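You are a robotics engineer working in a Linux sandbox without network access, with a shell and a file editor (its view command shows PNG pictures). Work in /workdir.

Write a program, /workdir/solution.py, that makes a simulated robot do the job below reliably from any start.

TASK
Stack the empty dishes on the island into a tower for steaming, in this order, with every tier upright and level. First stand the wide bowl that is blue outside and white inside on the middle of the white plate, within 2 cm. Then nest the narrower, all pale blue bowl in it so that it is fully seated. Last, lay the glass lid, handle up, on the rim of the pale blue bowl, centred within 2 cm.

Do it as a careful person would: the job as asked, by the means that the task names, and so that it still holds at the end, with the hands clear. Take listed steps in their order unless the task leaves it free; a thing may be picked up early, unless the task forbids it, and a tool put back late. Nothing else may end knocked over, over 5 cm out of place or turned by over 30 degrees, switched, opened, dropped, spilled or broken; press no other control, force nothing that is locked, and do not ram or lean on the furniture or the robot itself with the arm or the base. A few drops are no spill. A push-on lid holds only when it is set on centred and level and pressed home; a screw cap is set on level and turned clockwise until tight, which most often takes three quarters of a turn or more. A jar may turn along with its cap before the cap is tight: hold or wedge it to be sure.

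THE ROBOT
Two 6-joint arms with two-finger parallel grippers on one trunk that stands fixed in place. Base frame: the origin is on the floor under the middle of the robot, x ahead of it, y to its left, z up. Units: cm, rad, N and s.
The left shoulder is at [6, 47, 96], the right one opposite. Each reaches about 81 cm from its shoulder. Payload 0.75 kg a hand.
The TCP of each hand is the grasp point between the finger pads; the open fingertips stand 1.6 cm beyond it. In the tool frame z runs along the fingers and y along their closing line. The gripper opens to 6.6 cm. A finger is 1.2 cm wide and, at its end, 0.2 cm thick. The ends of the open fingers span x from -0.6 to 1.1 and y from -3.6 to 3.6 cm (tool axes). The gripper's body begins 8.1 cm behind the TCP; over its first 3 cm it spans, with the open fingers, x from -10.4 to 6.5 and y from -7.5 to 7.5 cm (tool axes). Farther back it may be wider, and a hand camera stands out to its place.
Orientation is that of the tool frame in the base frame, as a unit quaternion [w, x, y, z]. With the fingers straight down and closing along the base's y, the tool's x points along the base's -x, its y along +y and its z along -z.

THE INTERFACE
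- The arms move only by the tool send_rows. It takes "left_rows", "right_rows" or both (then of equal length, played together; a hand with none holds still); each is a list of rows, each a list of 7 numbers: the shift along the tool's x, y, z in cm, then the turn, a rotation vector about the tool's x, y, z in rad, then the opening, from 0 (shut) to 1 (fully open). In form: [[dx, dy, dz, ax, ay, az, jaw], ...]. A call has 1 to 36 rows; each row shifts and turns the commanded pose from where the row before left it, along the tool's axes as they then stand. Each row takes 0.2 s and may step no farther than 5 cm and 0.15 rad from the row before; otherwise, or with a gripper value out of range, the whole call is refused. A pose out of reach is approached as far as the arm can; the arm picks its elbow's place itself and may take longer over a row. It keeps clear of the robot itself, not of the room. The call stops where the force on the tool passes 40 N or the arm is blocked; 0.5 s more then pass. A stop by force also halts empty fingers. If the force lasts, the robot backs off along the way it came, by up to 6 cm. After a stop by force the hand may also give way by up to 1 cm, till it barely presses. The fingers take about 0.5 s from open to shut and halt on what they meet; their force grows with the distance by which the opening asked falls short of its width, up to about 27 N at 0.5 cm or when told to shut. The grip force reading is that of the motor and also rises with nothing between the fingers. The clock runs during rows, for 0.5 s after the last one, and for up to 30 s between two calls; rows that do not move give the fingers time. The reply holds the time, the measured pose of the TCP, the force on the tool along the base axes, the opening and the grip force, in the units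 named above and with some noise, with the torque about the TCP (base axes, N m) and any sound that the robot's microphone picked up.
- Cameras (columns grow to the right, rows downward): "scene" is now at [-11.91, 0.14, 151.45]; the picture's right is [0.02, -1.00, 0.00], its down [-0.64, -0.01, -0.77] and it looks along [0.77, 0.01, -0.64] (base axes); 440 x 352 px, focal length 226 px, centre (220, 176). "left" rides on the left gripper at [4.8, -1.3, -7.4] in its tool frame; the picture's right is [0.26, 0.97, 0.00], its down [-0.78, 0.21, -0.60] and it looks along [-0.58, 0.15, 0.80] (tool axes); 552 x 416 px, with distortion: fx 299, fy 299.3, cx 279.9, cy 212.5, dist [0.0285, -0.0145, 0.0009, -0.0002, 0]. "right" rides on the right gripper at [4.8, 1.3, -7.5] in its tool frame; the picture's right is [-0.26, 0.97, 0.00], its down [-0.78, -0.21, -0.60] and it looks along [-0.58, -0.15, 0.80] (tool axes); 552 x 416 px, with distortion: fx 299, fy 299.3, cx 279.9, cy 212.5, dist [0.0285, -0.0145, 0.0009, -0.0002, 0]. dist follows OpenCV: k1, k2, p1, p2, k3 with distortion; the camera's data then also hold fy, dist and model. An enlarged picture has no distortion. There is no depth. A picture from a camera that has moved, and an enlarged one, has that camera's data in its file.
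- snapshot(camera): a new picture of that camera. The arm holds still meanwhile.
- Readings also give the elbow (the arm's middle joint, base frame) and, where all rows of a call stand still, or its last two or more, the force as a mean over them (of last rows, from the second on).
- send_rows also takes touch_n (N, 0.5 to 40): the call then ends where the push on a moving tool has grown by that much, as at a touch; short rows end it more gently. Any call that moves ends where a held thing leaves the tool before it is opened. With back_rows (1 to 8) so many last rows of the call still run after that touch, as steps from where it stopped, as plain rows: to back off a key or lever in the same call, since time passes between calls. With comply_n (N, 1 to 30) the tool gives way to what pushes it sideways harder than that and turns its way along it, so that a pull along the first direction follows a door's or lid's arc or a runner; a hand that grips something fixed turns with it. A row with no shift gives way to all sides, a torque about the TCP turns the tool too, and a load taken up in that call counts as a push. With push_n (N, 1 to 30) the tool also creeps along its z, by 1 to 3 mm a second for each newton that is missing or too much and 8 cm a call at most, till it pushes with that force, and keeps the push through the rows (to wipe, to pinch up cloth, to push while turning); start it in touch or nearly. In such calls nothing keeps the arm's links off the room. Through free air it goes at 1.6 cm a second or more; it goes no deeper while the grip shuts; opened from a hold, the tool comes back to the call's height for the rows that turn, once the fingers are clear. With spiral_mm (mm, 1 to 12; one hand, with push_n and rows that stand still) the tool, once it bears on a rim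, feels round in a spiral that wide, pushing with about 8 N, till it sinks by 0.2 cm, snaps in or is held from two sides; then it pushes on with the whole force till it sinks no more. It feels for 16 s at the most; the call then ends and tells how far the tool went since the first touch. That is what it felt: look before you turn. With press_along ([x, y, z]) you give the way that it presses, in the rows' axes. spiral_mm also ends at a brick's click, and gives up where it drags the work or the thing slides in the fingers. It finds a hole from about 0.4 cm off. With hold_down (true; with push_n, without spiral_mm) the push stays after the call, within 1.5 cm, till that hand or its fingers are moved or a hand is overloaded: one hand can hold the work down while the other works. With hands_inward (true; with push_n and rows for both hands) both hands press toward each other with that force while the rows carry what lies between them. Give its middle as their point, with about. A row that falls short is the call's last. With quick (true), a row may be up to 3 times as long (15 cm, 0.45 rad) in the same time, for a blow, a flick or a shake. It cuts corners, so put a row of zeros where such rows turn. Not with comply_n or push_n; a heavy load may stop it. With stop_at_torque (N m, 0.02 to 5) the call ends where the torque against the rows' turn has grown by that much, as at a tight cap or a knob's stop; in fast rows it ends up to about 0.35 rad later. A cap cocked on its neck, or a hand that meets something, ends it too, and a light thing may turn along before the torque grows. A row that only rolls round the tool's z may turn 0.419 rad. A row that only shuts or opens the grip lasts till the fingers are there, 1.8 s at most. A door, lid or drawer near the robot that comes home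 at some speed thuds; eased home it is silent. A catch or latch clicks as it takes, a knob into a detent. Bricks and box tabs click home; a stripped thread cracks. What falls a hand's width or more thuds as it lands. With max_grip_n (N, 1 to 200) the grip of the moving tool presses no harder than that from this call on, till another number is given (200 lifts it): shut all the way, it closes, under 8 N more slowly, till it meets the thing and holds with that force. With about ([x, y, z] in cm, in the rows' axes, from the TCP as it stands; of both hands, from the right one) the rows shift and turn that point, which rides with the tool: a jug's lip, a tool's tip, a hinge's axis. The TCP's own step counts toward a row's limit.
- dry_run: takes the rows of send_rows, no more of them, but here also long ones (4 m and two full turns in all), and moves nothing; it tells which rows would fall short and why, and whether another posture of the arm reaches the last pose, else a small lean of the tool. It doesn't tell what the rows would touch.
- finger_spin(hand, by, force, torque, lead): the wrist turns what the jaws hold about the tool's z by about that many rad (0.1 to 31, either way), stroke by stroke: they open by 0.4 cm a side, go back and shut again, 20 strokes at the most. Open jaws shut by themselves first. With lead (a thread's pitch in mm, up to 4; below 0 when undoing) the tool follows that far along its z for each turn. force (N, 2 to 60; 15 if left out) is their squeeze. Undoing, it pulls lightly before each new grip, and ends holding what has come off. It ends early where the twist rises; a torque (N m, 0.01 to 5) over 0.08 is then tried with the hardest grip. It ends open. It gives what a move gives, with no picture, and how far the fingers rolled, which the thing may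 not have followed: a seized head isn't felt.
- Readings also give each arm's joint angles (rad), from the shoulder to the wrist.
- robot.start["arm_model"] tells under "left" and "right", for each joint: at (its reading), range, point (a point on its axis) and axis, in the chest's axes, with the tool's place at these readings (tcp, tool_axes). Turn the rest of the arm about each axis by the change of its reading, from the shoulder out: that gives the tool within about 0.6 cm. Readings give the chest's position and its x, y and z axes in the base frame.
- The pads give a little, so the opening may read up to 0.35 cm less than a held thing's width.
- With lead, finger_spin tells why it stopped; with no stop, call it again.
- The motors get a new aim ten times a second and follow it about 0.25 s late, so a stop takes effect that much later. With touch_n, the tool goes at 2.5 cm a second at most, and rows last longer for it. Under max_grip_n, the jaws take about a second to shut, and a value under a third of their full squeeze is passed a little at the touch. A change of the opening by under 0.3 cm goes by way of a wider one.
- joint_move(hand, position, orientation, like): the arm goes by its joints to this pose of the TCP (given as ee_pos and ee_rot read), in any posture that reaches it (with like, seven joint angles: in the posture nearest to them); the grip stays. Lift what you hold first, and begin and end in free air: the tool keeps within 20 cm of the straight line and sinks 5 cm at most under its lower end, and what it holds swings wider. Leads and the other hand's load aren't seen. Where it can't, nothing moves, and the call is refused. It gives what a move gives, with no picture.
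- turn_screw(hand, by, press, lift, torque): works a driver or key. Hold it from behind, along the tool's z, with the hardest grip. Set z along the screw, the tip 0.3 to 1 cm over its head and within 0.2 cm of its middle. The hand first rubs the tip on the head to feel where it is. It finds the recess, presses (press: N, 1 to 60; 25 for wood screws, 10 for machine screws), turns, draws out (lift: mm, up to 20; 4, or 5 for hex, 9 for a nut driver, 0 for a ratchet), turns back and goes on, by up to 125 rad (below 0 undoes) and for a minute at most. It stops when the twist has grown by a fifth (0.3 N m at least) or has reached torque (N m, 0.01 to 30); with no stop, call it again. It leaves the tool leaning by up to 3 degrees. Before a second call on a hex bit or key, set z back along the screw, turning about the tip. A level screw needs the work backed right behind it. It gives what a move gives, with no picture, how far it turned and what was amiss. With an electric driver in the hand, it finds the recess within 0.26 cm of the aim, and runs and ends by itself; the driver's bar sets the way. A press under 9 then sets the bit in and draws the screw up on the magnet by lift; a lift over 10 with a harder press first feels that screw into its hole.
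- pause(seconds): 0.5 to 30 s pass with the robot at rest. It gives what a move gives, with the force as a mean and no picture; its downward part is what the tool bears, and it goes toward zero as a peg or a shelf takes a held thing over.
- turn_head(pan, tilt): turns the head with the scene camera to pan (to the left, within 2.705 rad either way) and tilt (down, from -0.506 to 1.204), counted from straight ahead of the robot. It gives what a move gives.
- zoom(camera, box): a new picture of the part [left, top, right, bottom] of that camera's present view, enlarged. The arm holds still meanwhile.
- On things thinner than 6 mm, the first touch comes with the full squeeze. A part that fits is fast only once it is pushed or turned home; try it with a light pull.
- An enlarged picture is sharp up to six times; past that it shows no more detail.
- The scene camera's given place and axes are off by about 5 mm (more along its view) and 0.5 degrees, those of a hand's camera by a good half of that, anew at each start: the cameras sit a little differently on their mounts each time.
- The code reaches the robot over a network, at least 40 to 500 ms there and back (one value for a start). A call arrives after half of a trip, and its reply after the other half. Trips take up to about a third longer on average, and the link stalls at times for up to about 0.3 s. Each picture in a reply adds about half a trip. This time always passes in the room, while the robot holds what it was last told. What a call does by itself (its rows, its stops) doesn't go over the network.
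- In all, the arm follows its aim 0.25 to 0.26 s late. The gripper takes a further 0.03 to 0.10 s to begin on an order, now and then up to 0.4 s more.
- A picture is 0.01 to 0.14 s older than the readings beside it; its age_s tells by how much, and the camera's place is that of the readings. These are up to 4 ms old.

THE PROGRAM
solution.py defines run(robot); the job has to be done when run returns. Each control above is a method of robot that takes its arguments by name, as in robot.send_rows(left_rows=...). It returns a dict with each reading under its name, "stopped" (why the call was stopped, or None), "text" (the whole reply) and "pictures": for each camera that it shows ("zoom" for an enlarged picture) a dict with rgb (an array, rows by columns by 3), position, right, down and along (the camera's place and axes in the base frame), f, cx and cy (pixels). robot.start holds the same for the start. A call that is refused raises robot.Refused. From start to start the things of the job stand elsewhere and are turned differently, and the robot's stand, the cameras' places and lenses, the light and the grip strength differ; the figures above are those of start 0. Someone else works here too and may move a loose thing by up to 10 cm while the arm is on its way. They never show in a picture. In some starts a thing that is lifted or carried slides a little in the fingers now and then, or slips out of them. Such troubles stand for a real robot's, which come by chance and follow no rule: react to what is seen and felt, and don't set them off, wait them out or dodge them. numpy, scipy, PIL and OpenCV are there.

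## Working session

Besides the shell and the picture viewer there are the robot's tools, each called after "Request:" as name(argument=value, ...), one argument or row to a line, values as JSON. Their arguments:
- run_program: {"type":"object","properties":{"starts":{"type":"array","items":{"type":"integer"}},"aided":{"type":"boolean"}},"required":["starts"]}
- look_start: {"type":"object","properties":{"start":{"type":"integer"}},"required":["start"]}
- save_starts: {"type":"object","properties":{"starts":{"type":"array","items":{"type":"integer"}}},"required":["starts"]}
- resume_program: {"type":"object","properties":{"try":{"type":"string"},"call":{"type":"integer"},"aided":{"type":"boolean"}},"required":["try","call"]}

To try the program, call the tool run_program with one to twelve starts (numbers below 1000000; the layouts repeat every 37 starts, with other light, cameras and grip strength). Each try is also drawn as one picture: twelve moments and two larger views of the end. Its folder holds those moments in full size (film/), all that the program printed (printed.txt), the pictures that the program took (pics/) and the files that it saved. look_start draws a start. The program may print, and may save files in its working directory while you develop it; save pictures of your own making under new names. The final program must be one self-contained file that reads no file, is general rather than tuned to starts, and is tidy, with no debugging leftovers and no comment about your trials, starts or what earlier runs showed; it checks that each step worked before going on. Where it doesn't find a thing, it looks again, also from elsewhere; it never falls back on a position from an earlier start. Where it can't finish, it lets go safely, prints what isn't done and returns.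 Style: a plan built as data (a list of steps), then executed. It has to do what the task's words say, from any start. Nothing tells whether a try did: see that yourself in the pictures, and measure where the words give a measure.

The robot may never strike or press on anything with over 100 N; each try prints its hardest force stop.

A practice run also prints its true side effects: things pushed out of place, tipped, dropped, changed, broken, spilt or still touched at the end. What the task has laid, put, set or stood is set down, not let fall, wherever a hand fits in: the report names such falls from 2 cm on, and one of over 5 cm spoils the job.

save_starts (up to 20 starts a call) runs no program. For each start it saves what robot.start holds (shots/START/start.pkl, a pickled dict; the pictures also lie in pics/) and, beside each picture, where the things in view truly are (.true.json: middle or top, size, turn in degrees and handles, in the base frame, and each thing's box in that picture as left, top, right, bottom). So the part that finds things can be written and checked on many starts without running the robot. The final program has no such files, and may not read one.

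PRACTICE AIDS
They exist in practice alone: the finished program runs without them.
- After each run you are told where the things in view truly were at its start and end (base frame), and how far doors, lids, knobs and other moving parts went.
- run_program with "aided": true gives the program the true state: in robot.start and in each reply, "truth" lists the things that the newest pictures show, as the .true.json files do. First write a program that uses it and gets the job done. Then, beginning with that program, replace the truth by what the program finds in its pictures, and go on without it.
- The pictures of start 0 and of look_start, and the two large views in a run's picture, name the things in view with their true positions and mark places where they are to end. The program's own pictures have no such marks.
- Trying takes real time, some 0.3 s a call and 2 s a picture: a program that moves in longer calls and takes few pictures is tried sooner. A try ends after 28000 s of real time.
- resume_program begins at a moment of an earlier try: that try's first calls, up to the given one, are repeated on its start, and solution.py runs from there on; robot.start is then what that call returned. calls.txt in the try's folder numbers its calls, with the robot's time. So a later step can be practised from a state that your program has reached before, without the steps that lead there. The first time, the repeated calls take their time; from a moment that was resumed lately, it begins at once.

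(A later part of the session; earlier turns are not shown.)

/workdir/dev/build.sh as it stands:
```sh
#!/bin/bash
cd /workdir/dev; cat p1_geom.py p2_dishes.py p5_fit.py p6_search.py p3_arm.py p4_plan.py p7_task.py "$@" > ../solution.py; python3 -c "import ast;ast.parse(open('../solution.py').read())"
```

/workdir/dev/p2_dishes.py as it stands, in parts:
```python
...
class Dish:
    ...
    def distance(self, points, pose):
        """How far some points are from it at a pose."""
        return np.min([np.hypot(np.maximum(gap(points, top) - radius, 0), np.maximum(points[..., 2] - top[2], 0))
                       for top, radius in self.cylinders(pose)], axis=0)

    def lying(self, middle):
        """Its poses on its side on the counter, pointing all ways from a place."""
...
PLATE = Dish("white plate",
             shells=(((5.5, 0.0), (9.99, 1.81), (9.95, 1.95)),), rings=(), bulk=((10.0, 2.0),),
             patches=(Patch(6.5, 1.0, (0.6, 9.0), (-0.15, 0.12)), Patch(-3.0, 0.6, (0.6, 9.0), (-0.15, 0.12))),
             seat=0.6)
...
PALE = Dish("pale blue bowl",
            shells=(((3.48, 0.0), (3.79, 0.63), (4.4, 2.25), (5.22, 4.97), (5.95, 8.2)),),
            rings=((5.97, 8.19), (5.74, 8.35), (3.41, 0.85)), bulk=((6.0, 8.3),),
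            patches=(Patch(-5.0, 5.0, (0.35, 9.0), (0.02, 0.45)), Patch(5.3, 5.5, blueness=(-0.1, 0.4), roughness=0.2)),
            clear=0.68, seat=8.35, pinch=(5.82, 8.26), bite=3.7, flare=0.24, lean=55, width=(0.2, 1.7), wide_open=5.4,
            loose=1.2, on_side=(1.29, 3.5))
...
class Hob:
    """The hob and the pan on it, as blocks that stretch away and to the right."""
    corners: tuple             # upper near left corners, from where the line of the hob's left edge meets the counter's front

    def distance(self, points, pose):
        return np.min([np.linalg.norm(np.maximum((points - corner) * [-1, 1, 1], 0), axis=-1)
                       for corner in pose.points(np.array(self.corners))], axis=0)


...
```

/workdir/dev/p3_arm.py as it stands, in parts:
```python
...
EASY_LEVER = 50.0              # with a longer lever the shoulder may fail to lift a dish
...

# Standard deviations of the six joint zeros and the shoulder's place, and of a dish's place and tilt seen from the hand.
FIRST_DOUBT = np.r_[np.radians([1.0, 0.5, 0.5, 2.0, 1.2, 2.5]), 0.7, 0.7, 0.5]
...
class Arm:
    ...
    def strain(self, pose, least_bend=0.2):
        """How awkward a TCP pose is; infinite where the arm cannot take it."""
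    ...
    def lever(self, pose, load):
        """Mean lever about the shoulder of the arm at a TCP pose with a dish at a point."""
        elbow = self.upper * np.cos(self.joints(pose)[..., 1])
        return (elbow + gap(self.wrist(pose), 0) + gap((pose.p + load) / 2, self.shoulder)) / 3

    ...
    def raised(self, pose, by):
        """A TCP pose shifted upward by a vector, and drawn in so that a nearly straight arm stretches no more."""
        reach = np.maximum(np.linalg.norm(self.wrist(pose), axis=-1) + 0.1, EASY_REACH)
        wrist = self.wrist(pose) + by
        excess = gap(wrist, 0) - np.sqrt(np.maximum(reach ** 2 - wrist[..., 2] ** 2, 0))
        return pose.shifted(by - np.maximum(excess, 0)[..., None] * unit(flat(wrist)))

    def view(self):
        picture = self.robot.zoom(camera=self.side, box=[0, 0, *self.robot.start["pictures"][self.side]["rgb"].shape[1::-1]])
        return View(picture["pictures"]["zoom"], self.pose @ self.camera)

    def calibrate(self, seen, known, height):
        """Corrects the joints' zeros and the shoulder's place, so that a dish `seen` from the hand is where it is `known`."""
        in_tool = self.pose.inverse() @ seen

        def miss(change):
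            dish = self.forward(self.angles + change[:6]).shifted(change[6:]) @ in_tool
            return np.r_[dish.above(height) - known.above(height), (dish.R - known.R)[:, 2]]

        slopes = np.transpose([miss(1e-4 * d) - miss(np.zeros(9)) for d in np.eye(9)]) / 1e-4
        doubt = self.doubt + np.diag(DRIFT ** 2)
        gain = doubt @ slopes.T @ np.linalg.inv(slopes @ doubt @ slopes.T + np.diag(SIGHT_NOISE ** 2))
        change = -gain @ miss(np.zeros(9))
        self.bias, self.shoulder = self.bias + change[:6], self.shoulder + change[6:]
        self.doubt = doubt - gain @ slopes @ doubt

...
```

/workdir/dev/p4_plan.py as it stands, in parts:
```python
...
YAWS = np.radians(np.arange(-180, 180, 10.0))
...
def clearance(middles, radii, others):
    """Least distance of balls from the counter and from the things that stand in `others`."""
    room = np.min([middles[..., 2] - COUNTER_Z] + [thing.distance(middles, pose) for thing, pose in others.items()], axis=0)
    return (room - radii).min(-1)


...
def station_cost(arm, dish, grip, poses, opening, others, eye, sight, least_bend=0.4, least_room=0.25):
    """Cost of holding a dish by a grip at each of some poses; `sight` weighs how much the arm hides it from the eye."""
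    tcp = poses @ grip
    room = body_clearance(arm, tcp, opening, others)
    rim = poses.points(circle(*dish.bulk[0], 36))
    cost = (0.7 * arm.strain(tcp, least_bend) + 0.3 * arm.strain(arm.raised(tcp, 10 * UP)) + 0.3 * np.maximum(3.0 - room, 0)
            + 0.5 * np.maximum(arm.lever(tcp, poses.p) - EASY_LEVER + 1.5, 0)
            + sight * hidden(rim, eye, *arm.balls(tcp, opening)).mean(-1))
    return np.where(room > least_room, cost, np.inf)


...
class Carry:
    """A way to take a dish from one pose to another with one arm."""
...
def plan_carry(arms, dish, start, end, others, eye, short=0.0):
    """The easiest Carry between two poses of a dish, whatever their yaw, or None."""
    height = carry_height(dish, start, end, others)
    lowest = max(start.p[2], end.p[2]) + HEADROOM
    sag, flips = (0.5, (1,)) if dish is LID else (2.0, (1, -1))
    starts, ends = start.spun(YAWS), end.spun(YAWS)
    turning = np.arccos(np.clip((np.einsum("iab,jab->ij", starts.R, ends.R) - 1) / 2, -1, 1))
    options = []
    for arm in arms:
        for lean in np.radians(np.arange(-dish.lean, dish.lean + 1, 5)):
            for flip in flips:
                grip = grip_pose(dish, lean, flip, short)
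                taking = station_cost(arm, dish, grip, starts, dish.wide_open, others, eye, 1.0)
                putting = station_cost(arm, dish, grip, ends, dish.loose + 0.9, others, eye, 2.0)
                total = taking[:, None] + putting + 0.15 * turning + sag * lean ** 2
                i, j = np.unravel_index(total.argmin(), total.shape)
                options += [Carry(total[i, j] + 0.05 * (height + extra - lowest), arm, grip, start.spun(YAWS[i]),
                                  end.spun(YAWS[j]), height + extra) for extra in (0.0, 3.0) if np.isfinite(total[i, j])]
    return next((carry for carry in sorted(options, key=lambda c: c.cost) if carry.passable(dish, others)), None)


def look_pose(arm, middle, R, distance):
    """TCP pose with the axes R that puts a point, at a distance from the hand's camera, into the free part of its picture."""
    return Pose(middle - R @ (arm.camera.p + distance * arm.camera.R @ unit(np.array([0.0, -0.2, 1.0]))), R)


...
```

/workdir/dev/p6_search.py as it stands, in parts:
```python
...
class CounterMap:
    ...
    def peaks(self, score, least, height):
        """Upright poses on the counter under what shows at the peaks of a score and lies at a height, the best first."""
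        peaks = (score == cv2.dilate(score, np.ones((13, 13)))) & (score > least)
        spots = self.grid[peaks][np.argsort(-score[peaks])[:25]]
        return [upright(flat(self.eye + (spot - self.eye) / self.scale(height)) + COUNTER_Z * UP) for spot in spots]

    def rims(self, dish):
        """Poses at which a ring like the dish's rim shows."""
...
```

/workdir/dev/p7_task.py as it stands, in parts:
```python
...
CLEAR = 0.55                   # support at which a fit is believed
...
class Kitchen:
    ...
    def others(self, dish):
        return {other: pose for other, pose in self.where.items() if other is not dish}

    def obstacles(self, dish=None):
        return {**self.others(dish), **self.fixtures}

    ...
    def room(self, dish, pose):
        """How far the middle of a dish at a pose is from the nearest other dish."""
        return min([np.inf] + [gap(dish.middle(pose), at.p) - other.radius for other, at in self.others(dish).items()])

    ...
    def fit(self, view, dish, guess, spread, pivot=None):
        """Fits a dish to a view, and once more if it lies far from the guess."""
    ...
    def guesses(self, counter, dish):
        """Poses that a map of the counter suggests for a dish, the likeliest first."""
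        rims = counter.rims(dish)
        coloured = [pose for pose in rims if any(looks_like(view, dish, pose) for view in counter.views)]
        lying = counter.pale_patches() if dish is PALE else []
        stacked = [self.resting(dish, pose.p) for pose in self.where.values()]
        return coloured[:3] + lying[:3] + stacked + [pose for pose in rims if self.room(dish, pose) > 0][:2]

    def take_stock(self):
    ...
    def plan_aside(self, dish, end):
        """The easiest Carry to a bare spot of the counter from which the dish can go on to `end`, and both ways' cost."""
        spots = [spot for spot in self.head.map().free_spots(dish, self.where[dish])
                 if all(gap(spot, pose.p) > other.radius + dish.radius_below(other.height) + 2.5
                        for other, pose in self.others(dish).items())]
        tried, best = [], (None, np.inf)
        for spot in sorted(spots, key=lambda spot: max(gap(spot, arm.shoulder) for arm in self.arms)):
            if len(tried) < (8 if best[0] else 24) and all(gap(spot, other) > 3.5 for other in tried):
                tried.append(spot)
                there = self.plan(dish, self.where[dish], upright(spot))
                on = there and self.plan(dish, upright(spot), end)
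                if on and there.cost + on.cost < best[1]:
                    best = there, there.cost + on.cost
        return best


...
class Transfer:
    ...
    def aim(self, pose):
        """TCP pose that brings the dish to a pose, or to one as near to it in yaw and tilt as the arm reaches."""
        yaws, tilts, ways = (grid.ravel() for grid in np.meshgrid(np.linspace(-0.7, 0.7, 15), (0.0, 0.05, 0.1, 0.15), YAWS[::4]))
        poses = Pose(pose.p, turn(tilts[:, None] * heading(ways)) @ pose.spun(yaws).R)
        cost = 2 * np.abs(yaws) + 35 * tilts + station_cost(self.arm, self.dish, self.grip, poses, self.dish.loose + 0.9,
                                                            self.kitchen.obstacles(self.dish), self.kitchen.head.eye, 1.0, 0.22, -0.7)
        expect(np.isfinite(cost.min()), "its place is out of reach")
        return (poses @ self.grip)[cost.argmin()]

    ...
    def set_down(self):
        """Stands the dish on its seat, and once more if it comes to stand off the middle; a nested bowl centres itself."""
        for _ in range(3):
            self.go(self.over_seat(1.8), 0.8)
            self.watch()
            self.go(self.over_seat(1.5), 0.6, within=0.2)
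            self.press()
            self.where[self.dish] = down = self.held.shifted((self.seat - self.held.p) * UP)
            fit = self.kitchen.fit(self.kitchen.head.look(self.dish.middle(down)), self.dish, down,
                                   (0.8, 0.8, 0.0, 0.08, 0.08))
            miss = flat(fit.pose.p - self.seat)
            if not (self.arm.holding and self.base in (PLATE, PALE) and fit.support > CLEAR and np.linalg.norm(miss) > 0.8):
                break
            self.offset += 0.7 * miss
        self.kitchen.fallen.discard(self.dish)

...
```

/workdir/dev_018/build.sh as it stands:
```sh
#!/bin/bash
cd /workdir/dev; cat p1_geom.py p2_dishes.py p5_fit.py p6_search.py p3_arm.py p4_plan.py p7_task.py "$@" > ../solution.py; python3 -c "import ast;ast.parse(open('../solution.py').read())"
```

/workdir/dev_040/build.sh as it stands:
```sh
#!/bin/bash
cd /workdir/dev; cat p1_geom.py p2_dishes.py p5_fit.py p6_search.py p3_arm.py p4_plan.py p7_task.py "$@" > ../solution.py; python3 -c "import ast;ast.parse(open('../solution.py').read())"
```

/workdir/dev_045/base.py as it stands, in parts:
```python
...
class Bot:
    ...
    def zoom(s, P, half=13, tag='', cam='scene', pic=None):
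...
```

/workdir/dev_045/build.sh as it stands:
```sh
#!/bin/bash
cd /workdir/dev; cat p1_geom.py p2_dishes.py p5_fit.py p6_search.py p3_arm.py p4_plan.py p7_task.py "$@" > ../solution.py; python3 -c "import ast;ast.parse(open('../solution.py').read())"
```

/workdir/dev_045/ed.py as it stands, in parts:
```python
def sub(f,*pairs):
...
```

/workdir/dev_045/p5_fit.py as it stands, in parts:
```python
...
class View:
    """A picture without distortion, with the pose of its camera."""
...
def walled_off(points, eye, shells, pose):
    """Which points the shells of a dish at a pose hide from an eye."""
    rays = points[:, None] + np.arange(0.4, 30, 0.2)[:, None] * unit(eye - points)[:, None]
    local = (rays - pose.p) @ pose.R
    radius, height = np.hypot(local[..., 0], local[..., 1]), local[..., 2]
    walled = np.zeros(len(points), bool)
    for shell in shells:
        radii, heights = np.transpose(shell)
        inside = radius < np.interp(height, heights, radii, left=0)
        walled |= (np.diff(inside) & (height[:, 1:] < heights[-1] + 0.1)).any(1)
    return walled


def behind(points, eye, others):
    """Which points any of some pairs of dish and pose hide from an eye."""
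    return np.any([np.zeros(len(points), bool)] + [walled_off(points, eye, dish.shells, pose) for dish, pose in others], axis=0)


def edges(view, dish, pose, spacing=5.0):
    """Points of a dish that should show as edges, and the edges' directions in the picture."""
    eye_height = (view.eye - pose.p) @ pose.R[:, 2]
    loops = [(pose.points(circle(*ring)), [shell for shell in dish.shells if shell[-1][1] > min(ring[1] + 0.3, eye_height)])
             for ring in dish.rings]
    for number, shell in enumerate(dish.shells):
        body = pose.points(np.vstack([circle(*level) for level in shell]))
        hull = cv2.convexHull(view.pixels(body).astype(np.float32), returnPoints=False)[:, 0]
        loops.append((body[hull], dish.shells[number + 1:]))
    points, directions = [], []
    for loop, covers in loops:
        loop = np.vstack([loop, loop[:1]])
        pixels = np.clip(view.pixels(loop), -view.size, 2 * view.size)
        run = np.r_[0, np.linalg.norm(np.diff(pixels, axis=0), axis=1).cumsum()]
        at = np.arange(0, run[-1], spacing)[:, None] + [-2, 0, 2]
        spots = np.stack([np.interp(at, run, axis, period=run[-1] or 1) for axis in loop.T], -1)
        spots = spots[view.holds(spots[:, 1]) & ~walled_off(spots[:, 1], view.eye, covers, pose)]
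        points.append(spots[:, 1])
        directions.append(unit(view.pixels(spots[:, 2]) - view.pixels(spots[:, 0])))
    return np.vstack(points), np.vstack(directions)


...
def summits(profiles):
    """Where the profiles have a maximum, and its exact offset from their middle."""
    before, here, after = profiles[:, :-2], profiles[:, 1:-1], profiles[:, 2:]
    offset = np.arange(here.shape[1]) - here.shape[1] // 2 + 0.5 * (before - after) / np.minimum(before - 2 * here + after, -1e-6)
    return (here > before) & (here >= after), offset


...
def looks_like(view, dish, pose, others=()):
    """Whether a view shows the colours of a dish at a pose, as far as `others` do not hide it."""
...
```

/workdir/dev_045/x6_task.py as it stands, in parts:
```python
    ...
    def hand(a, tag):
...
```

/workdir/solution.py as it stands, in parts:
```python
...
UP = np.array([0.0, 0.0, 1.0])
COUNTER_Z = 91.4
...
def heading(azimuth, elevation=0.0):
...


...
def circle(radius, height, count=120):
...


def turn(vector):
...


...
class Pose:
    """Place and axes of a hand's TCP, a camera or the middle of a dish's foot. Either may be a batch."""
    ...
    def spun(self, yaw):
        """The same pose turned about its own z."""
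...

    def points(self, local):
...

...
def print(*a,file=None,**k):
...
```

```bash
cd /workdir/dev; mkdir -p ../dev_050; cp p*.py ../dev_050/; cat > /tmp/e1.py <<'EOF'
from ed import sub
sub('p7_task.py',
('''        rims = counter.rims(dish)
        coloured = [pose for pose in rims if any(looks_like(view, dish, pose) for view in counter.views)]
''','''        standing = [pose for pose in counter.rims(dish) if any(looks_like(view, dish, pose) for view in counter.views)]
'''),
('''        return coloured[:3] + lying[:3] + stacked + [pose for pose in rims if self.room(dish, pose) > 0][:2]
''','''        return standing[:3] + lying[:3] + stacked
'''),
('''"""The easiest Carry to a bare spot of the counter from which the dish can go on to `end`, and both ways' cost."""''',
 '''"""The easiest Carry to a bare spot from which the dish can go on to `end`, and the cost of both ways."""'''),
('''        yaws, tilts, ways = (grid.ravel() for grid in np.meshgrid(np.linspace(-0.7, 0.7, 15), (0.0, 0.05, 0.1, 0.15), YAWS[::4]))
        poses = Pose(pose.p, turn(tilts[:, None] * heading(ways)) @ pose.spun(yaws).R)
        cost = 2 * np.abs(yaws) + 35 * tilts + station_cost(self.arm, self.dish, self.grip, poses, self.dish.loose + 0.9,
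                                                            self.kitchen.obstacles(self.dish), self.kitchen.head.eye, 1.0, 0.22, -0.7)
''','''        grids = np.meshgrid(np.linspace(-0.7, 0.7, 15), (0.0, 0.05, 0.1, 0.15), YAWS[::4])
        yaws, tilts, ways = (grid.ravel() for grid in grids)
        poses = Pose(pose.p, turn(tilts[:, None] * heading(ways)) @ pose.spun(yaws).R)
        cost = 2 * np.abs(yaws) + 35 * tilts + station_cost(
            self.arm, self.dish, self.grip, poses, self.dish.loose + 0.9, self.kitchen.obstacles(self.dish),
            self.kitchen.head.eye, sight=1.0, least_bend=0.22, least_room=-0.7)
'''),
('''"""Stands the dish on its seat, and once more if it comes to stand off the middle; a nested bowl centres itself."""''',
 '''"""Stands the dish on its seat, and again if it stands off the middle; a nested bowl centres itself."""'''),
('''            if not (self.arm.holding and self.base in (PLATE, PALE) and fit.support > CLEAR and np.linalg.norm(miss) > 0.8):
''','''            off_centre = fit.support > CLEAR and np.linalg.norm(miss) > 0.8
            if not (off_centre and self.arm.holding and self.base in (PLATE, PALE)):
'''),
)
sub('p2_dishes.py',
('''    corners: tuple             # upper near left corners, from where the line of the hob's left edge meets the counter's front''',
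 '''    corners: tuple             # upper near left corners, from the counter's front edge in line with the hob's left'''))
sub('p5_fit.py',
('''    return np.any([np.zeros(len(points), bool)] + [walled_off(points, eye, dish.shells, pose) for dish, pose in others], axis=0)
''','''    walled = np.zeros(len(points), bool)
    for dish, pose in others:
        walled |= walled_off(points, eye, dish.shells, pose)
    return walled
'''),
('''    loops = [(pose.points(circle(*ring)), [shell for shell in dish.shells if shell[-1][1] > min(ring[1] + 0.3, eye_height)])
             for ring in dish.rings]
''','''    loops = [(pose.points(circle(radius, height)),
              [shell for shell in dish.shells if shell[-1][1] > min(height + 0.3, eye_height)])
             for radius, height in dish.rings]
'''),
('''    offset = np.arange(here.shape[1]) - here.shape[1] // 2 + 0.5 * (before - after) / np.minimum(before - 2 * here + after, -1e-6)
    return (here > before) & (here >= after), offset
''','''    fraction = 0.5 * (before - after) / np.minimum(before - 2 * here + after, -1e-6)
    return (here > before) & (here >= after), np.arange(here.shape[1]) - here.shape[1] // 2 + fraction
'''))
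sub('p6_search.py',
('''"""Upright poses on the counter under what shows at the peaks of a score and lies at a height, the best first."""''',
 '''"""Upright poses on the counter under what lies at a height and shows at the peaks of a score, best first."""'''))
sub('p3_arm.py',
('''# Standard deviations of the six joint zeros and the shoulder's place, and of a dish's place and tilt seen from the hand.''',
 '''# Standard deviations of the six joint zeros and the shoulder's place, and of a dish's pose as seen from the hand.'''),
('''        picture = self.robot.zoom(camera=self.side, box=[0, 0, *self.robot.start["pictures"][self.side]["rgb"].shape[1::-1]])
        return View(picture["pictures"]["zoom"], self.pose @ self.camera)
''','''        """The whole picture of the hand's camera, taken as an enlargement so that it has no distortion."""
        rows, columns, _ = self.robot.start["pictures"][self.side]["rgb"].shape
        reply = self.robot.zoom(camera=self.side, box=[0, 0, columns, rows])
        return View(reply["pictures"]["zoom"], self.pose @ self.camera)
'''),
('''"""Corrects the joints' zeros and the shoulder's place, so that a dish `seen` from the hand is where it is `known`."""''',
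 '''"""Corrects the joints' zeros and the shoulder's place, so that a dish is `seen` where it is `known` to be."""'''))
sub('p4_plan.py',
('''    room = np.min([middles[..., 2] - COUNTER_Z] + [thing.distance(middles, pose) for thing, pose in others.items()], axis=0)
    return (room - radii).min(-1)
''','''    rooms = [middles[..., 2] - COUNTER_Z] + [thing.distance(middles, pose) for thing, pose in others.items()]
    return (np.min(rooms, axis=0) - radii).min(-1)
'''),
('''    cost = (0.7 * arm.strain(tcp, least_bend) + 0.3 * arm.strain(arm.raised(tcp, 10 * UP)) + 0.3 * np.maximum(3.0 - room, 0)
            + 0.5 * np.maximum(arm.lever(tcp, poses.p) - EASY_LEVER + 1.5, 0)
''','''    cost = (0.7 * arm.strain(tcp, least_bend) + 0.3 * arm.strain(arm.raised(tcp, 10 * UP))
            + 0.3 * np.maximum(3.0 - room, 0) + 0.5 * np.maximum(arm.lever(tcp, poses.p) - EASY_LEVER + 1.5, 0)
'''),
('''                options += [Carry(total[i, j] + 0.05 * (height + extra - lowest), arm, grip, start.spun(YAWS[i]),
                                  end.spun(YAWS[j]), height + extra) for extra in (0.0, 3.0) if np.isfinite(total[i, j])]
''','''                if np.isfinite(total[i, j]):
                    options += [Carry(total[i, j] + 0.05 * (level - lowest), arm, grip, starts_at(i), ends_at(j), level)
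                                for level in (height, height + 3.0)]
'''.replace('starts_at(i), ends_at(j), level)\n                                for','start.spun(YAWS[i]),\n                                      end.spun(YAWS[j]), level) for')),
('''"""TCP pose with the axes R that puts a point, at a distance from the hand's camera, into the free part of its picture."""''',
 '''"""TCP pose with the axes R from which the hand's camera sees a point at a distance, clear of the fingers."""'''))
EOF
PYTHONPATH=. python3 /tmp/e1.py; ./build.sh; awk 'length>120 {print FILENAME": "FNR": "length}' ../solution.py; sed -n 88,108p p4_plan.py
python3 - <<'EOF'
import ast,re,collections
src=open('/workdir/solution.py').read()
t=ast.parse(src)
defs=set()
for n in ast.walk(t):
    if isinstance(n,(ast.FunctionDef,ast.ClassDef)): defs.add(n.name)
    if isinstance(n,ast.Name) and isinstance(n.ctx,ast.Store): defs.add(n.id)
    if isinstance(n,ast.Attribute) and isinstance(n.ctx,ast.Store): defs.add(n.attr)
    if isinstance(n,ast.arg): defs.add(n.arg)
loads=collections.Counter()
for n in ast.walk(t):
    if isinstance(n,ast.Name) and isinstance(n.ctx,ast.Load): loads[n.id]+=1
    if isinstance(n,ast.Attribute) and isinstance(n.ctx,ast.Load): loads[n.attr]+=1
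print([d for d in defs if not loads[d] and not d.startswith('__')])
# unused locals per function
for f in ast.walk(t):
    if isinstance(f,ast.FunctionDef):
        st={n.id for n in ast.walk(f) if isinstance(n,ast.Name) and isinstance(n.ctx,ast.Store)}|{a.arg for a in f.args.args}
        ld={n.id for n in ast.walk(f) if isinstance(n,ast.Name) and isinstance(n.ctx,ast.Load)}
        u=st-ld-{'_','self'}
        if u: print(f.name,u)
EOF
```

```text
    lowest = max(start.p[2], end.p[2]) + HEADROOM
    sag, flips = (0.5, (1,)) if dish is LID else (2.0, (1, -1))
    starts, ends = start.spun(YAWS), end.spun(YAWS)
    turning = np.arccos(np.clip((np.einsum("iab,jab->ij", starts.R, ends.R) - 1) / 2, -1, 1))
    options = []
    for arm in arms:
        for lean in np.radians(np.arange(-dish.lean, dish.lean + 1, 5)):
            for flip in flips:
                grip = grip_pose(dish, lean, flip, short)
                taking = station_cost(arm, dish, grip, starts, dish.wide_open, others, eye, 1.0)
                putting = station_cost(arm, dish, grip, ends, dish.loose + 0.9, others, eye, 2.0)
                total = taking[:, None] + putting + 0.15 * turning + sag * lean ** 2
                i, j = np.unravel_index(total.argmin(), total.shape)
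                if np.isfinite(total[i, j]):
                    options += [Carry(total[i, j] + 0.05 * (level - lowest), arm, grip, start.spun(YAWS[i]),
                                      end.spun(YAWS[j]), level) for level in (height, height + 3.0)]
    return next((carry for carry in sorted(options, key=lambda c: c.cost) if carry.passable(dish, others)), None)


def look_pose(arm, middle, R, distance):
    """TCP pose with the axes R from which the hand's camera sees a point at a distance, clear of the fingers."""
['_']
```

```bash
cd /workdir/dev; ./build.sh xspy.py
```

```text
(no output)
```

Request:
run_program(
  starts=[369,370,371,372,373,375,377,381,385,388,391,396],
  aided=true,
)

```text
start 369: the program ran to its end; ended at 230 s after 193 calls; force stops 0; side effects: none; picture: runs/051_start369/film.png
truly, at the start (base frame, cm): cereal bowl middle [47.3, -10.3, 94.8], turned -3.0 degrees; side plate middle [61.9, 10.0, 92.4], turned -90.0 degrees; pale blue serving bowl middle [54.9, 30.0, 95.6], turned -90.0 degrees; spare bowl top [47.3, -10.3, 92.2], turned -3.0 degrees; saucepan lid middle [72.3, -21.0, 94.3], turned -109.0 degrees; vent key middle [48.1, -40.2, 92.0], slid to -0.0 (shut 0.0, open 0.2)
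truly, at the end (base frame, cm): cereal bowl middle [62.5, 9.7, 95.4], turned -5.0 degrees; side plate middle [61.9, 10.0, 92.4], turned -90.0 degrees; pale blue serving bowl middle [62.6, 9.7, 97.0], turned -95.0 degrees; spare bowl top [62.5, 9.7, 92.8], turned -5.0 degrees; saucepan lid middle [62.4, 9.6, 104.1], turned -39.0 degrees; vent key middle [48.1, -40.2, 92.0], slid to -0.0 (shut 0.0, open 0.2); skillet middle [58.3, -67.4, 100.5], turned 100.0 degrees; near burner grate middle [61.8, -67.1, 94.1], turned -90.0 degrees
truly, parts that move: vent key slides from 0 (shut) to 2 (open) mm: -0 at the start, -0 to -0 on the way, -0 at the end; island spoon drawer slides from 0 (shut) to 360 (open) mm: 0 at the start, 0 to 0 on the way, 0 at the end; island utensil drawer slides from 0 (shut) to 360 (open) mm: 0 at the start, 0 to 0 on the way, 0 at the end; downdraft vent slides from 0 (shut) to 200 (open) mm: -0 at the start, -0 to -0 on the way, -0 at the end

start 370: the program ran to its end; ended at 294 s after 239 calls; force stops 0; side effects: none; picture: runs/051_start370/film.png
truly, at the start (base frame, cm): cereal bowl middle [49.1, -24.3, 94.8], turned -117.0 degrees; side plate middle [65.5, 5.0, 92.4], turned -83.0 degrees; pale blue serving bowl middle [58.0, 23.3, 95.6], turned -90.0 degrees; spare bowl top [49.1, -24.3, 92.2], turned -117.0 degrees; saucepan lid middle [73.1, -17.1, 94.3], turned -179.0 degrees
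truly, at the end (base frame, cm): cereal bowl middle [65.6, 4.8, 95.4], turned -147.0 degrees; side plate middle [65.5, 5.0, 92.4], turned -83.0 degrees; pale blue serving bowl middle [65.7, 4.7, 97.0], turned -69.0 degrees; spare bowl top [65.6, 4.8, 92.8], turned -147.0 degrees; saucepan lid middle [66.3, 4.6, 104.1], turned -53.0 degrees; vent key middle [48.1, -40.2, 92.0], slid to -0.0 (shut 0.0, open 0.2); skillet middle [58.3, -67.4, 100.5], turned 100.0 degrees; near burner grate middle [61.8, -67.1, 94.1], turned -90.0 degrees
truly, parts that move: vent key slides from 0 (shut) to 2 (open) mm: -0 at the start, -0 to -0 on the way, -0 at the end; island spoon drawer slides from 0 (shut) to 360 (open) mm: 0 at the start, 0 to 0 on the way, 0 at the end; downdraft vent slides from 0 (shut) to 200 (open) mm: -0 at the start, -0 to -0 on the way, -0 at the end; island utensil drawer slides from 0 (shut) to 360 (open) mm: 0 at the start, 0 to 0 on the way, 0 at the end

start 371: the program ran to its end; ended at 379 s after 285 calls; force stops 3, the hardest at 40 N; side effects: none; picture: runs/051_start371/film.png
truly, at the start (base frame, cm): cereal bowl middle [47.4, -14.6, 94.8], turned -172.0 degrees; side plate middle [66.9, 10.3, 92.4], turned 4.0 degrees; pale blue serving bowl middle [53.0, 28.6, 95.6], turned -90.0 degrees; spare bowl top [47.4, -14.6, 92.2], turned -172.0 degrees; saucepan lid middle [69.0, -11.4, 94.3], turned -90.0 degrees; vent key middle [43.1, -25.2, 92.0], slid to -0.0 (shut 0.0, open 0.2)
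truly, at the end (base frame, cm): cereal bowl middle [66.9, 9.7, 95.4], turned -111.0 degrees; side plate middle [66.9, 10.3, 92.4], turned 4.0 degrees; pale blue serving bowl middle [67.0, 9.8, 97.0], turned -65.0 degrees; spare bowl top [66.9, 9.7, 92.8], turned -111.0 degrees; saucepan lid middle [67.2, 9.4, 104.1], turned 11.0 degrees; skillet middle [53.3, -52.4, 100.5], turned 100.0 degrees; near burner grate middle [56.8, -52.1, 94.1], turned -90.0 degrees
truly, parts that move: vent key slides from 0 (shut) to 2 (open) mm: -0 at the start, -0 to -0 on the way, -0 at the end; downdraft vent slides from 0 (shut) to 200 (open) mm: -0 at the start, -0 to -0 on the way, -0 at the end; island spoon drawer slides from 0 (shut) to 360 (open) mm: 0 at the start, 0 to 0 on the way, 0 at the end; island utensil drawer slides from 0 (shut) to 360 (open) mm: 0 at the start, 0 to 0 on the way, 0 at the end

start 372: the program ran to its end; ended at 162 s after 161 calls; force stops 0; side effects: none; picture: runs/051_start372/film.png
truly, at the start (base frame, cm): cereal bowl middle [37.9, -13.0, 94.8], turned -90.0 degrees; side plate middle [48.9, 5.0, 92.4], turned -90.0 degrees; pale blue serving bowl middle [41.9, 25.0, 95.6], turned -90.0 degrees; spare bowl top [37.9, -13.0, 92.2], turned -90.0 degrees; saucepan lid middle [63.0, -19.4, 94.3], turned -155.0 degrees; vent key middle [38.1, -45.2, 92.0], slid to -0.0 (shut 0.0, open 0.2)
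truly, at the end (base frame, cm): cereal bowl middle [49.3, 5.4, 95.4], turned -102.0 degrees; side plate middle [48.9, 5.0, 92.4], turned -90.0 degrees; pale blue serving bowl middle [49.2, 5.5, 97.0], turned -79.0 degrees; spare bowl top [49.3, 5.4, 92.8], turned -102.0 degrees; saucepan lid middle [48.7, 5.3, 104.1], turned -155.0 degrees; near burner grate middle [51.8, -72.1, 94.1], turned -90.0 degrees; skillet middle [48.3, -72.4, 100.5], turned 100.0 degrees
truly, parts that move: vent key slides from 0 (shut) to 2 (open) mm: -0 at the start, -0 to -0 on the way, -0 at the end; island spoon drawer slides from 0 (shut) to 360 (open) mm: 0 at the start, 0 to 0 on the way, 0 at the end; downdraft vent slides from 0 (shut) to 200 (open) mm: -0 at the start, -0 to -0 on the way, -0 at the end; island utensil drawer slides from 0 (shut) to 360 (open) mm: 0 at the start, 0 to 0 on the way, 0 at the end

start 373: the program ran to its end; ended at 273 s after 225 calls; force stops 0; side effects: none; picture: runs/051_start373/film.png
truly, at the start (base frame, cm): cereal bowl middle [36.6, -15.8, 94.8], turned -179.0 degrees; side plate middle [46.2, 15.0, 92.4], turned -90.0 degrees; pale blue serving bowl middle [39.2, 35.0, 95.6], turned -90.0 degrees; spare bowl top [36.6, -15.8, 92.2], turned -179.0 degrees; saucepan lid middle [64.0, -8.8, 94.3], turned 76.0 degrees; vent key middle [33.1, -35.2, 92.0], slid to -0.0 (shut 0.0, open 0.2); skillet middle [43.3, -62.4, 100.5], turned 100.0 degrees; near burner grate middle [46.8, -62.1, 94.1], turned -90.0 degrees
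truly, at the end (base frame, cm): cereal bowl middle [46.3, 14.6, 95.4], turned 150.0 degrees; side plate middle [46.2, 15.0, 92.4], turned -90.0 degrees; pale blue serving bowl middle [46.4, 14.5, 97.0], turned -95.0 degrees; spare bowl top [46.3, 14.6, 92.8], turned 150.0 degrees; saucepan lid middle [46.8, 14.3, 104.1], turned 156.0 degrees; skillet middle [43.3, -62.4, 100.5], turned 100.0 degrees; near burner grate middle [46.8, -62.1, 94.1], turned -90.0 degrees
truly, parts that move: vent key slides from 0 (shut) to 2 (open) mm: -0 at the start, -0 to -0 on the way, -0 at the end; island spoon drawer slides from 0 (shut) to 360 (open) mm: 0 at the start, 0 to 0 on the way, 0 at the end; downdraft vent slides from 0 (shut) to 200 (open) mm: -0 at the start, -0 to -0 on the way, -0 at the end; island utensil drawer slides from 0 (shut) to 360 (open) mm: 0 at the start, 0 to 0 on the way, 0 at the end

start 375: the program ran to its end; ended at 172 s after 150 calls; force stops 0; side effects: none; picture: runs/051_start375/film.png
truly, at the start (base frame, cm): cereal bowl middle [34.1, -19.2, 94.8], turned -90.0 degrees; side plate middle [43.9, 10.0, 92.4], turned -90.0 degrees; pale blue serving bowl middle [36.9, 30.0, 95.6], turned -90.0 degrees; spare bowl top [34.1, -19.2, 92.2], turned -90.0 degrees; saucepan lid middle [58.9, -17.0, 94.3], turned 88.0 degrees; vent key middle [33.1, -40.2, 92.0], slid to -0.0 (shut 0.0, open 0.2)
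truly, at the end (base frame, cm): cereal bowl middle [43.7, 10.2, 95.4], turned -84.0 degrees; side plate middle [43.9, 10.0, 92.4], turned -90.0 degrees; pale blue serving bowl middle [43.8, 10.2, 97.0], turned -97.0 degrees; spare bowl top [43.7, 10.2, 92.8], turned -84.0 degrees; saucepan lid middle [43.5, 10.8, 104.1], turned 68.0 degrees; skillet middle [43.3, -67.4, 100.5], turned 100.0 degrees; near burner grate middle [46.8, -67.1, 94.1], turned -90.0 degrees
truly, parts that move: vent key slides from 0 (shut) to 2 (open) mm: -0 at the start, -0 to -0 on the way, -0 at the end; island spoon drawer slides from 0 (shut) to 360 (open) mm: 0 at the start, 0 to 0 on the way, 0 at the end; downdraft vent slides from 0 (shut) to 200 (open) mm: -0 at the start, -0 to -0 on the way, -0 at the end; island utensil drawer slides from 0 (shut) to 360 (open) mm: 0 at the start, 0 to 0 on the way, 0 at the end

start 377: the program ran to its end; ended at 244 s after 169 calls; force stops 0; side effects: none; picture: runs/051_start377/film.png
truly, at the start (base frame, cm): cereal bowl middle [32.2, -19.4, 94.8], turned -81.0 degrees; side plate middle [43.2, 5.0, 92.4], turned -90.0 degrees; pale blue serving bowl middle [36.2, 25.0, 95.6], turned -90.0 degrees; spare bowl top [32.2, -19.4, 92.2], turned -81.0 degrees; saucepan lid middle [60.8, -18.1, 94.3], turned 107.0 degrees; vent key middle [33.1, -45.2, 92.0], slid to -0.0 (shut 0.0, open 0.2)
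truly, at the end (base frame, cm): cereal bowl middle [43.2, 5.1, 95.4], turned -70.0 degrees; side plate middle [43.2, 5.0, 92.4], turned -90.0 degrees; pale blue serving bowl middle [43.3, 5.0, 97.0], turned -95.0 degrees; spare bowl top [43.2, 5.1, 92.8], turned -70.0 degrees; saucepan lid middle [42.9, 5.0, 104.1], turned 98.0 degrees; near burner grate middle [46.8, -72.1, 94.1], turned -90.0 degrees; skillet middle [43.3, -72.4, 100.5], turned 100.0 degrees; wooden spoon middle [65.2, 62.0, 92.2], turned -5.0 degrees; serving spoon middle [65.2, 55.0, 92.5], turned -10.0 degrees
truly, parts that move: vent key slides from 0 (shut) to 2 (open) mm: -0 at the start, -0 to -0 on the way, -0 at the end; island spoon drawer slides from 0 (shut) to 360 (open) mm: 0 at the start, 0 to 0 on the way, 0 at the end; downdraft vent slides from 0 (shut) to 200 (open) mm: -0 at the start, -0 to -0 on the way, -0 at the end; island utensil drawer slides from 0 (shut) to 360 (open) mm: 0 at the start, 0 to 0 on the way, 0 at the end

start 381: the program ran to its end; ended at 218 s after 205 calls; force stops 0; side effects: none; picture: runs/051_start381/film.png
truly, at the start (base frame, cm): cereal bowl middle [40.3, -17.8, 94.8], turned 33.0 degrees; side plate middle [55.0, 8.5, 92.4], turned -90.0 degrees; pale blue serving bowl middle [48.0, 28.5, 95.6], turned -90.0 degrees; spare bowl top [40.3, -17.8, 92.2], turned 33.0 degrees; saucepan lid middle [64.0, -11.5, 94.3], turned -90.0 degrees; vent key middle [38.1, -30.2, 92.0], slid to -0.0 (shut 0.0, open 0.2)
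truly, at the end (base frame, cm): cereal bowl middle [55.5, 8.2, 95.4], turned 27.0 degrees; side plate middle [55.0, 8.5, 92.4], turned -90.0 degrees; pale blue serving bowl middle [55.6, 8.2, 97.0], turned -84.0 degrees; spare bowl top [55.5, 8.2, 92.8], turned 27.0 degrees; saucepan lid middle [55.2, 8.1, 104.1], turned -40.0 degrees; skillet middle [48.3, -57.4, 100.5], turned 100.0 degrees; near burner grate middle [51.8, -57.1, 94.1], turned -90.0 degrees
truly, parts that move: vent key slides from 0 (shut) to 2 (open) mm: -0 at the start, -0 to -0 on the way, -0 at the end; island spoon drawer slides from 0 (shut) to 360 (open) mm: 0 at the start, 0 to 0 on the way, 0 at the end; downdraft vent slides from 0 (shut) to 200 (open) mm: -0 at the start, -0 to -0 on the way, -0 at the end; island utensil drawer slides from 0 (shut) to 360 (open) mm: 0 at the start, 0 to 0 on the way, 0 at the end

start 385: the program ran to its end; ended at 296 s after 263 calls; force stops 0; side effects: none; picture: runs/051_start385/film.png
truly, at the start (base frame, cm): cereal bowl middle [38.5, -20.8, 94.8], turned -79.0 degrees; side plate middle [55.6, 11.8, 92.4], turned 177.0 degrees; pale blue serving bowl middle [48.3, 30.0, 95.6], turned -90.0 degrees; spare bowl top [38.5, -20.8, 92.2], turned -79.0 degrees; saucepan lid middle [65.5, -19.9, 94.3], turned -170.0 degrees; vent key middle [33.1, -40.2, 92.0], slid to -0.0 (shut 0.0, open 0.2)
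truly, at the end (base frame, cm): cereal bowl middle [56.0, 11.4, 95.4], turned -28.0 degrees; side plate middle [55.6, 11.8, 92.4], turned 177.0 degrees; pale blue serving bowl middle [56.1, 11.3, 97.0], turned -85.0 degrees; spare bowl top [56.0, 11.4, 92.8], turned -28.0 degrees; saucepan lid middle [55.7, 11.1, 104.1], turned -89.0 degrees; skillet middle [43.3, -67.4, 100.5], turned 100.0 degrees; near burner grate middle [46.8, -67.1, 94.1], turned -90.0 degrees
truly, parts that move: vent key slides from 0 (shut) to 2 (open) mm: -0 at the start, -0 to -0 on the way, -0 at the end; island spoon drawer slides from 0 (shut) to 360 (open) mm: 0 at the start, 0 to 0 on the way, 0 at the end; downdraft vent slides from 0 (shut) to 200 (open) mm: -0 at the start, -0 to -0 on the way, -0 at the end; island utensil drawer slides from 0 (shut) to 360 (open) mm: 0 at the start, 0 to 0 on the way, 0 at the end

start 388: the program ran to its end; ended at 177 s after 141 calls; force stops 0; side effects: none; picture: runs/051_start388/film.png
truly, at the start (base frame, cm): cereal bowl middle [35.6, -17.8, 94.8], turned -22.0 degrees; side plate middle [50.0, 5.8, 92.4], turned -90.0 degrees; pale blue serving bowl middle [43.0, 25.8, 95.6], turned -90.0 degrees; spare bowl top [35.6, -17.8, 92.2], turned -22.0 degrees; saucepan lid middle [65.3, -15.9, 94.3], turned 83.0 degrees; vent key middle [33.1, -35.2, 92.0], slid to -0.0 (shut 0.0, open 0.2)
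truly, at the end (base frame, cm): cereal bowl middle [50.3, 5.9, 95.4], turned -18.0 degrees; side plate middle [50.0, 5.8, 92.4], turned -90.0 degrees; pale blue serving bowl middle [50.4, 5.8, 97.0], turned -83.0 degrees; spare bowl top [50.3, 5.9, 92.8], turned -18.0 degrees; saucepan lid middle [50.0, 5.8, 104.1], turned 83.0 degrees; skillet middle [43.3, -62.4, 100.5], turned 100.0 degrees; near burner grate middle [46.8, -62.1, 94.1], turned -90.0 degrees
truly, parts that move: vent key slides from 0 (shut) to 2 (open) mm: -0 at the start, -0 to -0 on the way, -0 at the end; island spoon drawer slides from 0 (shut) to 360 (open) mm: 0 at the start, 0 to 0 on the way, 0 at the end; downdraft vent slides from 0 (shut) to 200 (open) mm: -0 at the start, -0 to -0 on the way, -0 at the end; island utensil drawer slides from 0 (shut) to 360 (open) mm: 0 at the start, 0 to 0 on the way, 0 at the end

start 391: the program ran to its end; ended at 271 s after 235 calls; force stops 0; side effects: none; picture: runs/051_start391/film.png
truly, at the start (base frame, cm): cereal bowl middle [48.1, -15.9, 94.8], turned 165.0 degrees; side plate middle [65.8, 8.8, 92.4], turned 86.0 degrees; pale blue serving bowl middle [53.0, 27.2, 95.6], turned -90.0 degrees; spare bowl top [48.1, -15.9, 92.2], turned 165.0 degrees; saucepan lid middle [69.0, -16.7, 94.3], turned 83.0 degrees
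truly, at the end (base frame, cm): cereal bowl middle [66.7, 8.2, 95.4], turned 170.0 degrees; side plate middle [65.8, 8.8, 92.4], turned 86.0 degrees; pale blue serving bowl middle [66.7, 8.2, 97.0], turned -63.0 degrees; spare bowl top [66.7, 8.2, 92.8], turned 170.0 degrees; saucepan lid middle [67.0, 8.3, 104.1], turned -126.0 degrees; skillet middle [53.3, -62.4, 100.5], turned 100.0 degrees; near burner grate middle [56.8, -62.1, 94.1], turned -90.0 degrees
truly, parts that move: vent key slides from 0 (shut) to 2 (open) mm: -0 at the start, -0 to -0 on the way, -0 at the end; island spoon drawer slides from 0 (shut) to 360 (open) mm: 0 at the start, 0 to 0 on the way, 0 at the end; downdraft vent slides from 0 (shut) to 200 (open) mm: -0 at the start, -0 to -0 on the way, -0 at the end; island utensil drawer slides from 0 (shut) to 360 (open) mm: 0 at the start, 0 to 0 on the way, 0 at the end

start 396: the program ran to its end; ended at 282 s after 239 calls; force stops 0; side effects: none; picture: runs/051_start396/film.png
truly, at the start (base frame, cm): cereal bowl middle [52.5, -18.2, 94.8], turned 66.0 degrees; side plate middle [65.0, 2.9, 92.4], turned -90.0 degrees; pale blue serving bowl middle [58.0, 22.9, 95.6], turned -90.0 degrees; spare bowl top [52.5, -18.2, 92.2], turned 66.0 degrees; saucepan lid middle [74.0, -17.1, 94.3], turned -90.0 degrees; vent key middle [48.1, -30.2, 92.0], slid to -0.0 (shut 0.0, open 0.2)
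truly, at the end (base frame, cm): cereal bowl middle [65.4, 2.6, 95.4], turned 170.0 degrees; side plate middle [65.0, 2.9, 92.4], turned -90.0 degrees; pale blue serving bowl middle [65.4, 2.7, 97.0], turned -71.0 degrees; spare bowl top [65.4, 2.6, 92.8], turned 170.0 degrees; saucepan lid middle [65.6, 2.7, 104.1], turned -4.0 degrees; skillet middle [58.3, -57.4, 100.5], turned 100.0 degrees; near burner grate middle [61.8, -57.1, 94.1], turned -90.0 degrees
truly, parts that move: vent key slides from 0 (shut) to 2 (open) mm: -0 at the start, -0 to -0 on the way, -0 at the end; island spoon drawer slides from 0 (shut) to 360 (open) mm: 0 at the start, 0 to 0 on the way, 0 at the end; downdraft vent slides from 0 (shut) to 200 (open) mm: -0 at the start, -0 to -0 on the way, -0 at the end; island utensil drawer slides from 0 (shut) to 360 (open) mm: 0 at the start, 0 to 0 on the way, 0 at the end
```

```bash
cd /workdir/dev; python3 q.py '051*'
```

```text
== 051_start369 193 calls off [0.7, 0.1, 0.2] z [92.0, 92.85, 101.2] t0,0,0,0 grips 4 slides 0 
== 051_start370 239 calls off [0.2, 0.1, 0.6] z [92.0, 92.85, 101.2] t0,0,0,0 grips 5 slides 2 
    26 cere r lean5 b0.85>0.96/L41>42 set [0.3, -0.8, 0.3] t5
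    113 pale l lean-55 b1.45>0.71/L39>50 set [0.5, -0.1, 0.4] t10
== 051_start371 285 calls off [0.6, 0.1, 0.4] z [92.0, 92.85, 101.2] t0,0,0,0 grips 6 slides 3 {'bring_pale': 2, 'let_go_pale': 1}
    32 moved:wide
== 051_start372 161 calls off [0.6, 0.1, 0.5] z [92.0, 92.85, 101.2] t0,0,0,0 grips 3 slides 0 
    95 94s   DRAG let_go_pale call 2 [-0.4  0.5 -0.1] hand [ 0. -0.  0.] w 0.45 1.61 y [ 0.   1.  -0.3] z [ 0.2 -0.3 -0.9] F [-8.2, 4.9, -0.1]
== 051_start373 225 calls off [0.4, 0.1, 0.4] z [92.0, 92.85, 101.2] t0,0,0,0 grips 5 slides 1 
    177 221s   DRAG let_go_sauc call 2 [1.3 0.5 0. ] hand [0.  0.  0.1] w 3.75 6.56 y [ 0.9  0.4 -0.1] z [ 0.1 -0.4 -0.9] F [1.3, -0.8, -4.9]
== 051_start375 150 calls off [0.3, 0.1, 0.7] z [92.0, 92.85, 101.2] t0,0,0,0 grips 3 slides 1 
== 051_start377 169 calls off [0.1, 0.1, 0.4] z [92.0, 92.85, 101.2] t0,0,0,0 grips 4 slides 0 
    29 moved:wide
== 051_start381 205 calls off [0.6, 0.1, 0.4] z [92.0, 92.85, 101.2] t0,0,0,0 grips 5 slides 0 
    31 moved:wide
== 051_start385 263 calls off [0.6, 0.1, 0.4] z [92.0, 92.85, 101.2] t0,0,0,0 grips 6 slides 2 
    41 wide blue and white bowl: it has slid in the fingers | C0.95/252 C0.95/254 side[55.6 11.8 91.4]t0 cere[ 38.4 -20.5 93.6]t0 pale[48.3 30. 91.45]t0 sauc[ 65.5 -19.9 91.4]t0
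    26 cere r lean-5 b1.24>1.01/L34>39 set [-0.31, -0.95, 0.5] t9
    51 47s   DRAG let_go_cere call 2 [-0.4  0.4 -0.4] hand [-0.   0.2 -0. ] w 0.43 2.62 y [-0.7  0.7  0.3] z [-0.2  0.1 -1. ] F [6.9, 2.0, 5.2]
    67 cere r lean-5 b1.27>1.01/L34>39 set [-0.3, -0.9, 0.3] t6
== 051_start388 141 calls off [0.3, 0.1, 0.4] z [92.0, 92.85, 101.2] t0,0,0,0 grips 3 slides 0 
== 051_start391 235 calls off [1.1, 0.0, 0.3] z [92.0, 92.85, 101.2] t0,0,0,0 grips 5 slides 0 
== 051_start396 239 calls off [0.5, 0.1, 0.2] z [92.0, 92.85, 101.2] t0,0,0,0 grips 5 slides 5 
    111 pale l lean-55 b1.43>0.51/L39>52 set [0.5, 0.5, 0.4] t11
    140 161s   DRAG let_go_pale call 2 [-0.6 -0.1 -0.3] hand [-0.1 -0.2  0. ] w 0.76 1.96 y [ 0.   0.9 -0.4] z [ 0.8 -0.3 -0.6] F [-3.9, 4.3, 1.9]
```

View /workdir/runs/051_start371/film.png

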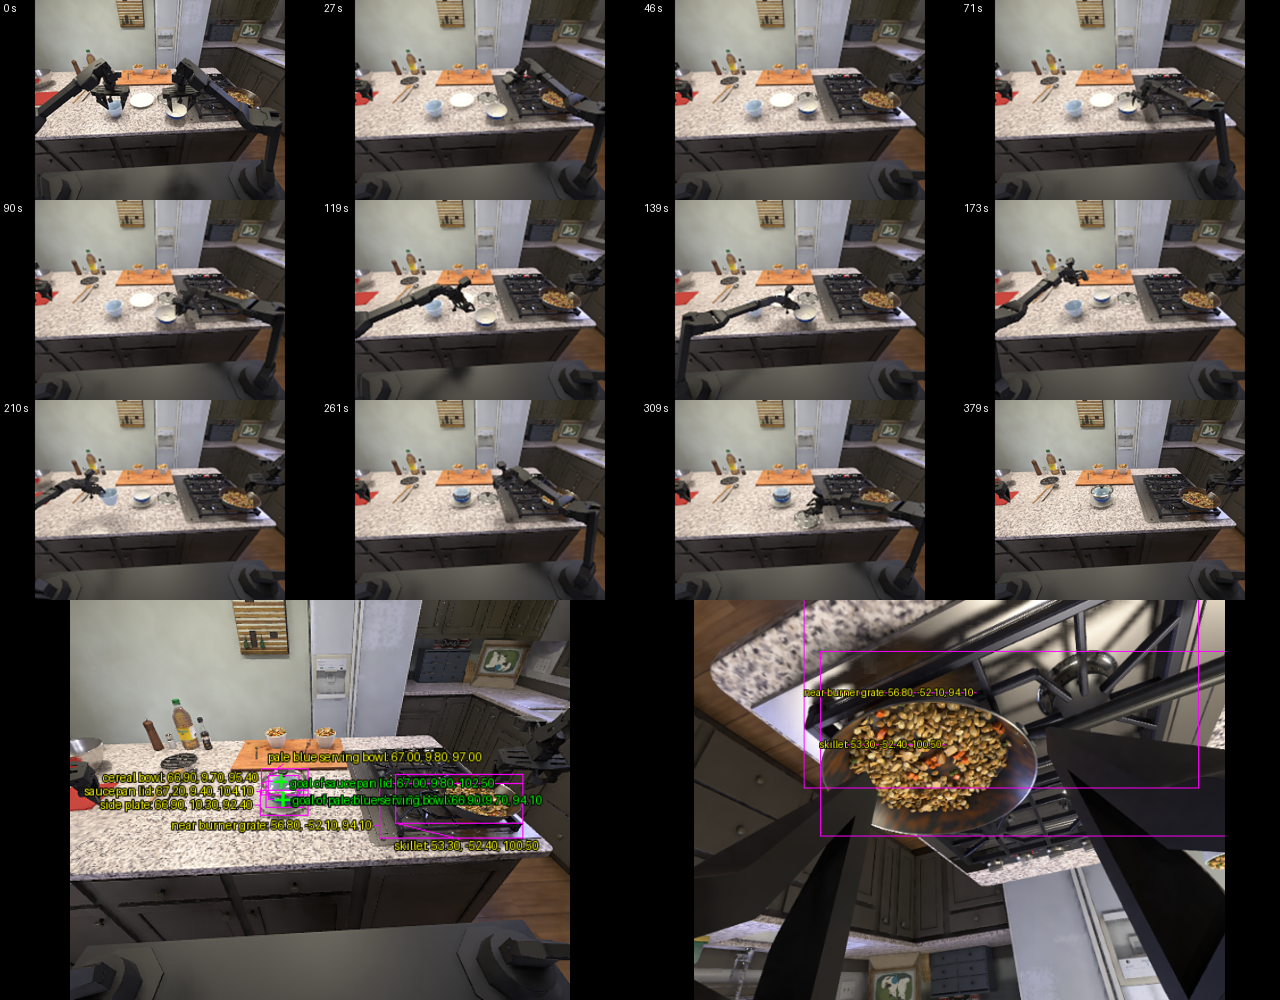

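```bash
cd /workdir/dev; ./build.sh; mkdir -p ../dev_051; cp p*.py ../dev_051/; cp ../solution.py ../dev_051/solution_clean.py; grep -n -E "truth|open\(|pickle|Spy" ../solution.py; wc -l ../solution.py; md5sum ../solution.py; ls ../runs | sed 's/.*_start//' | sort -n | uniq | tail -30 | tr '\n' ' '
```

```text
1368 ../solution.py
02835c4245d7b72f1602a7c67373dbab  ../solution.py
329 330 331 332 333 334 335 336 338 339 340 341 344 345 347 350 354 359 369 370 371 372 373 375 377 381 385 388 391 396 
```

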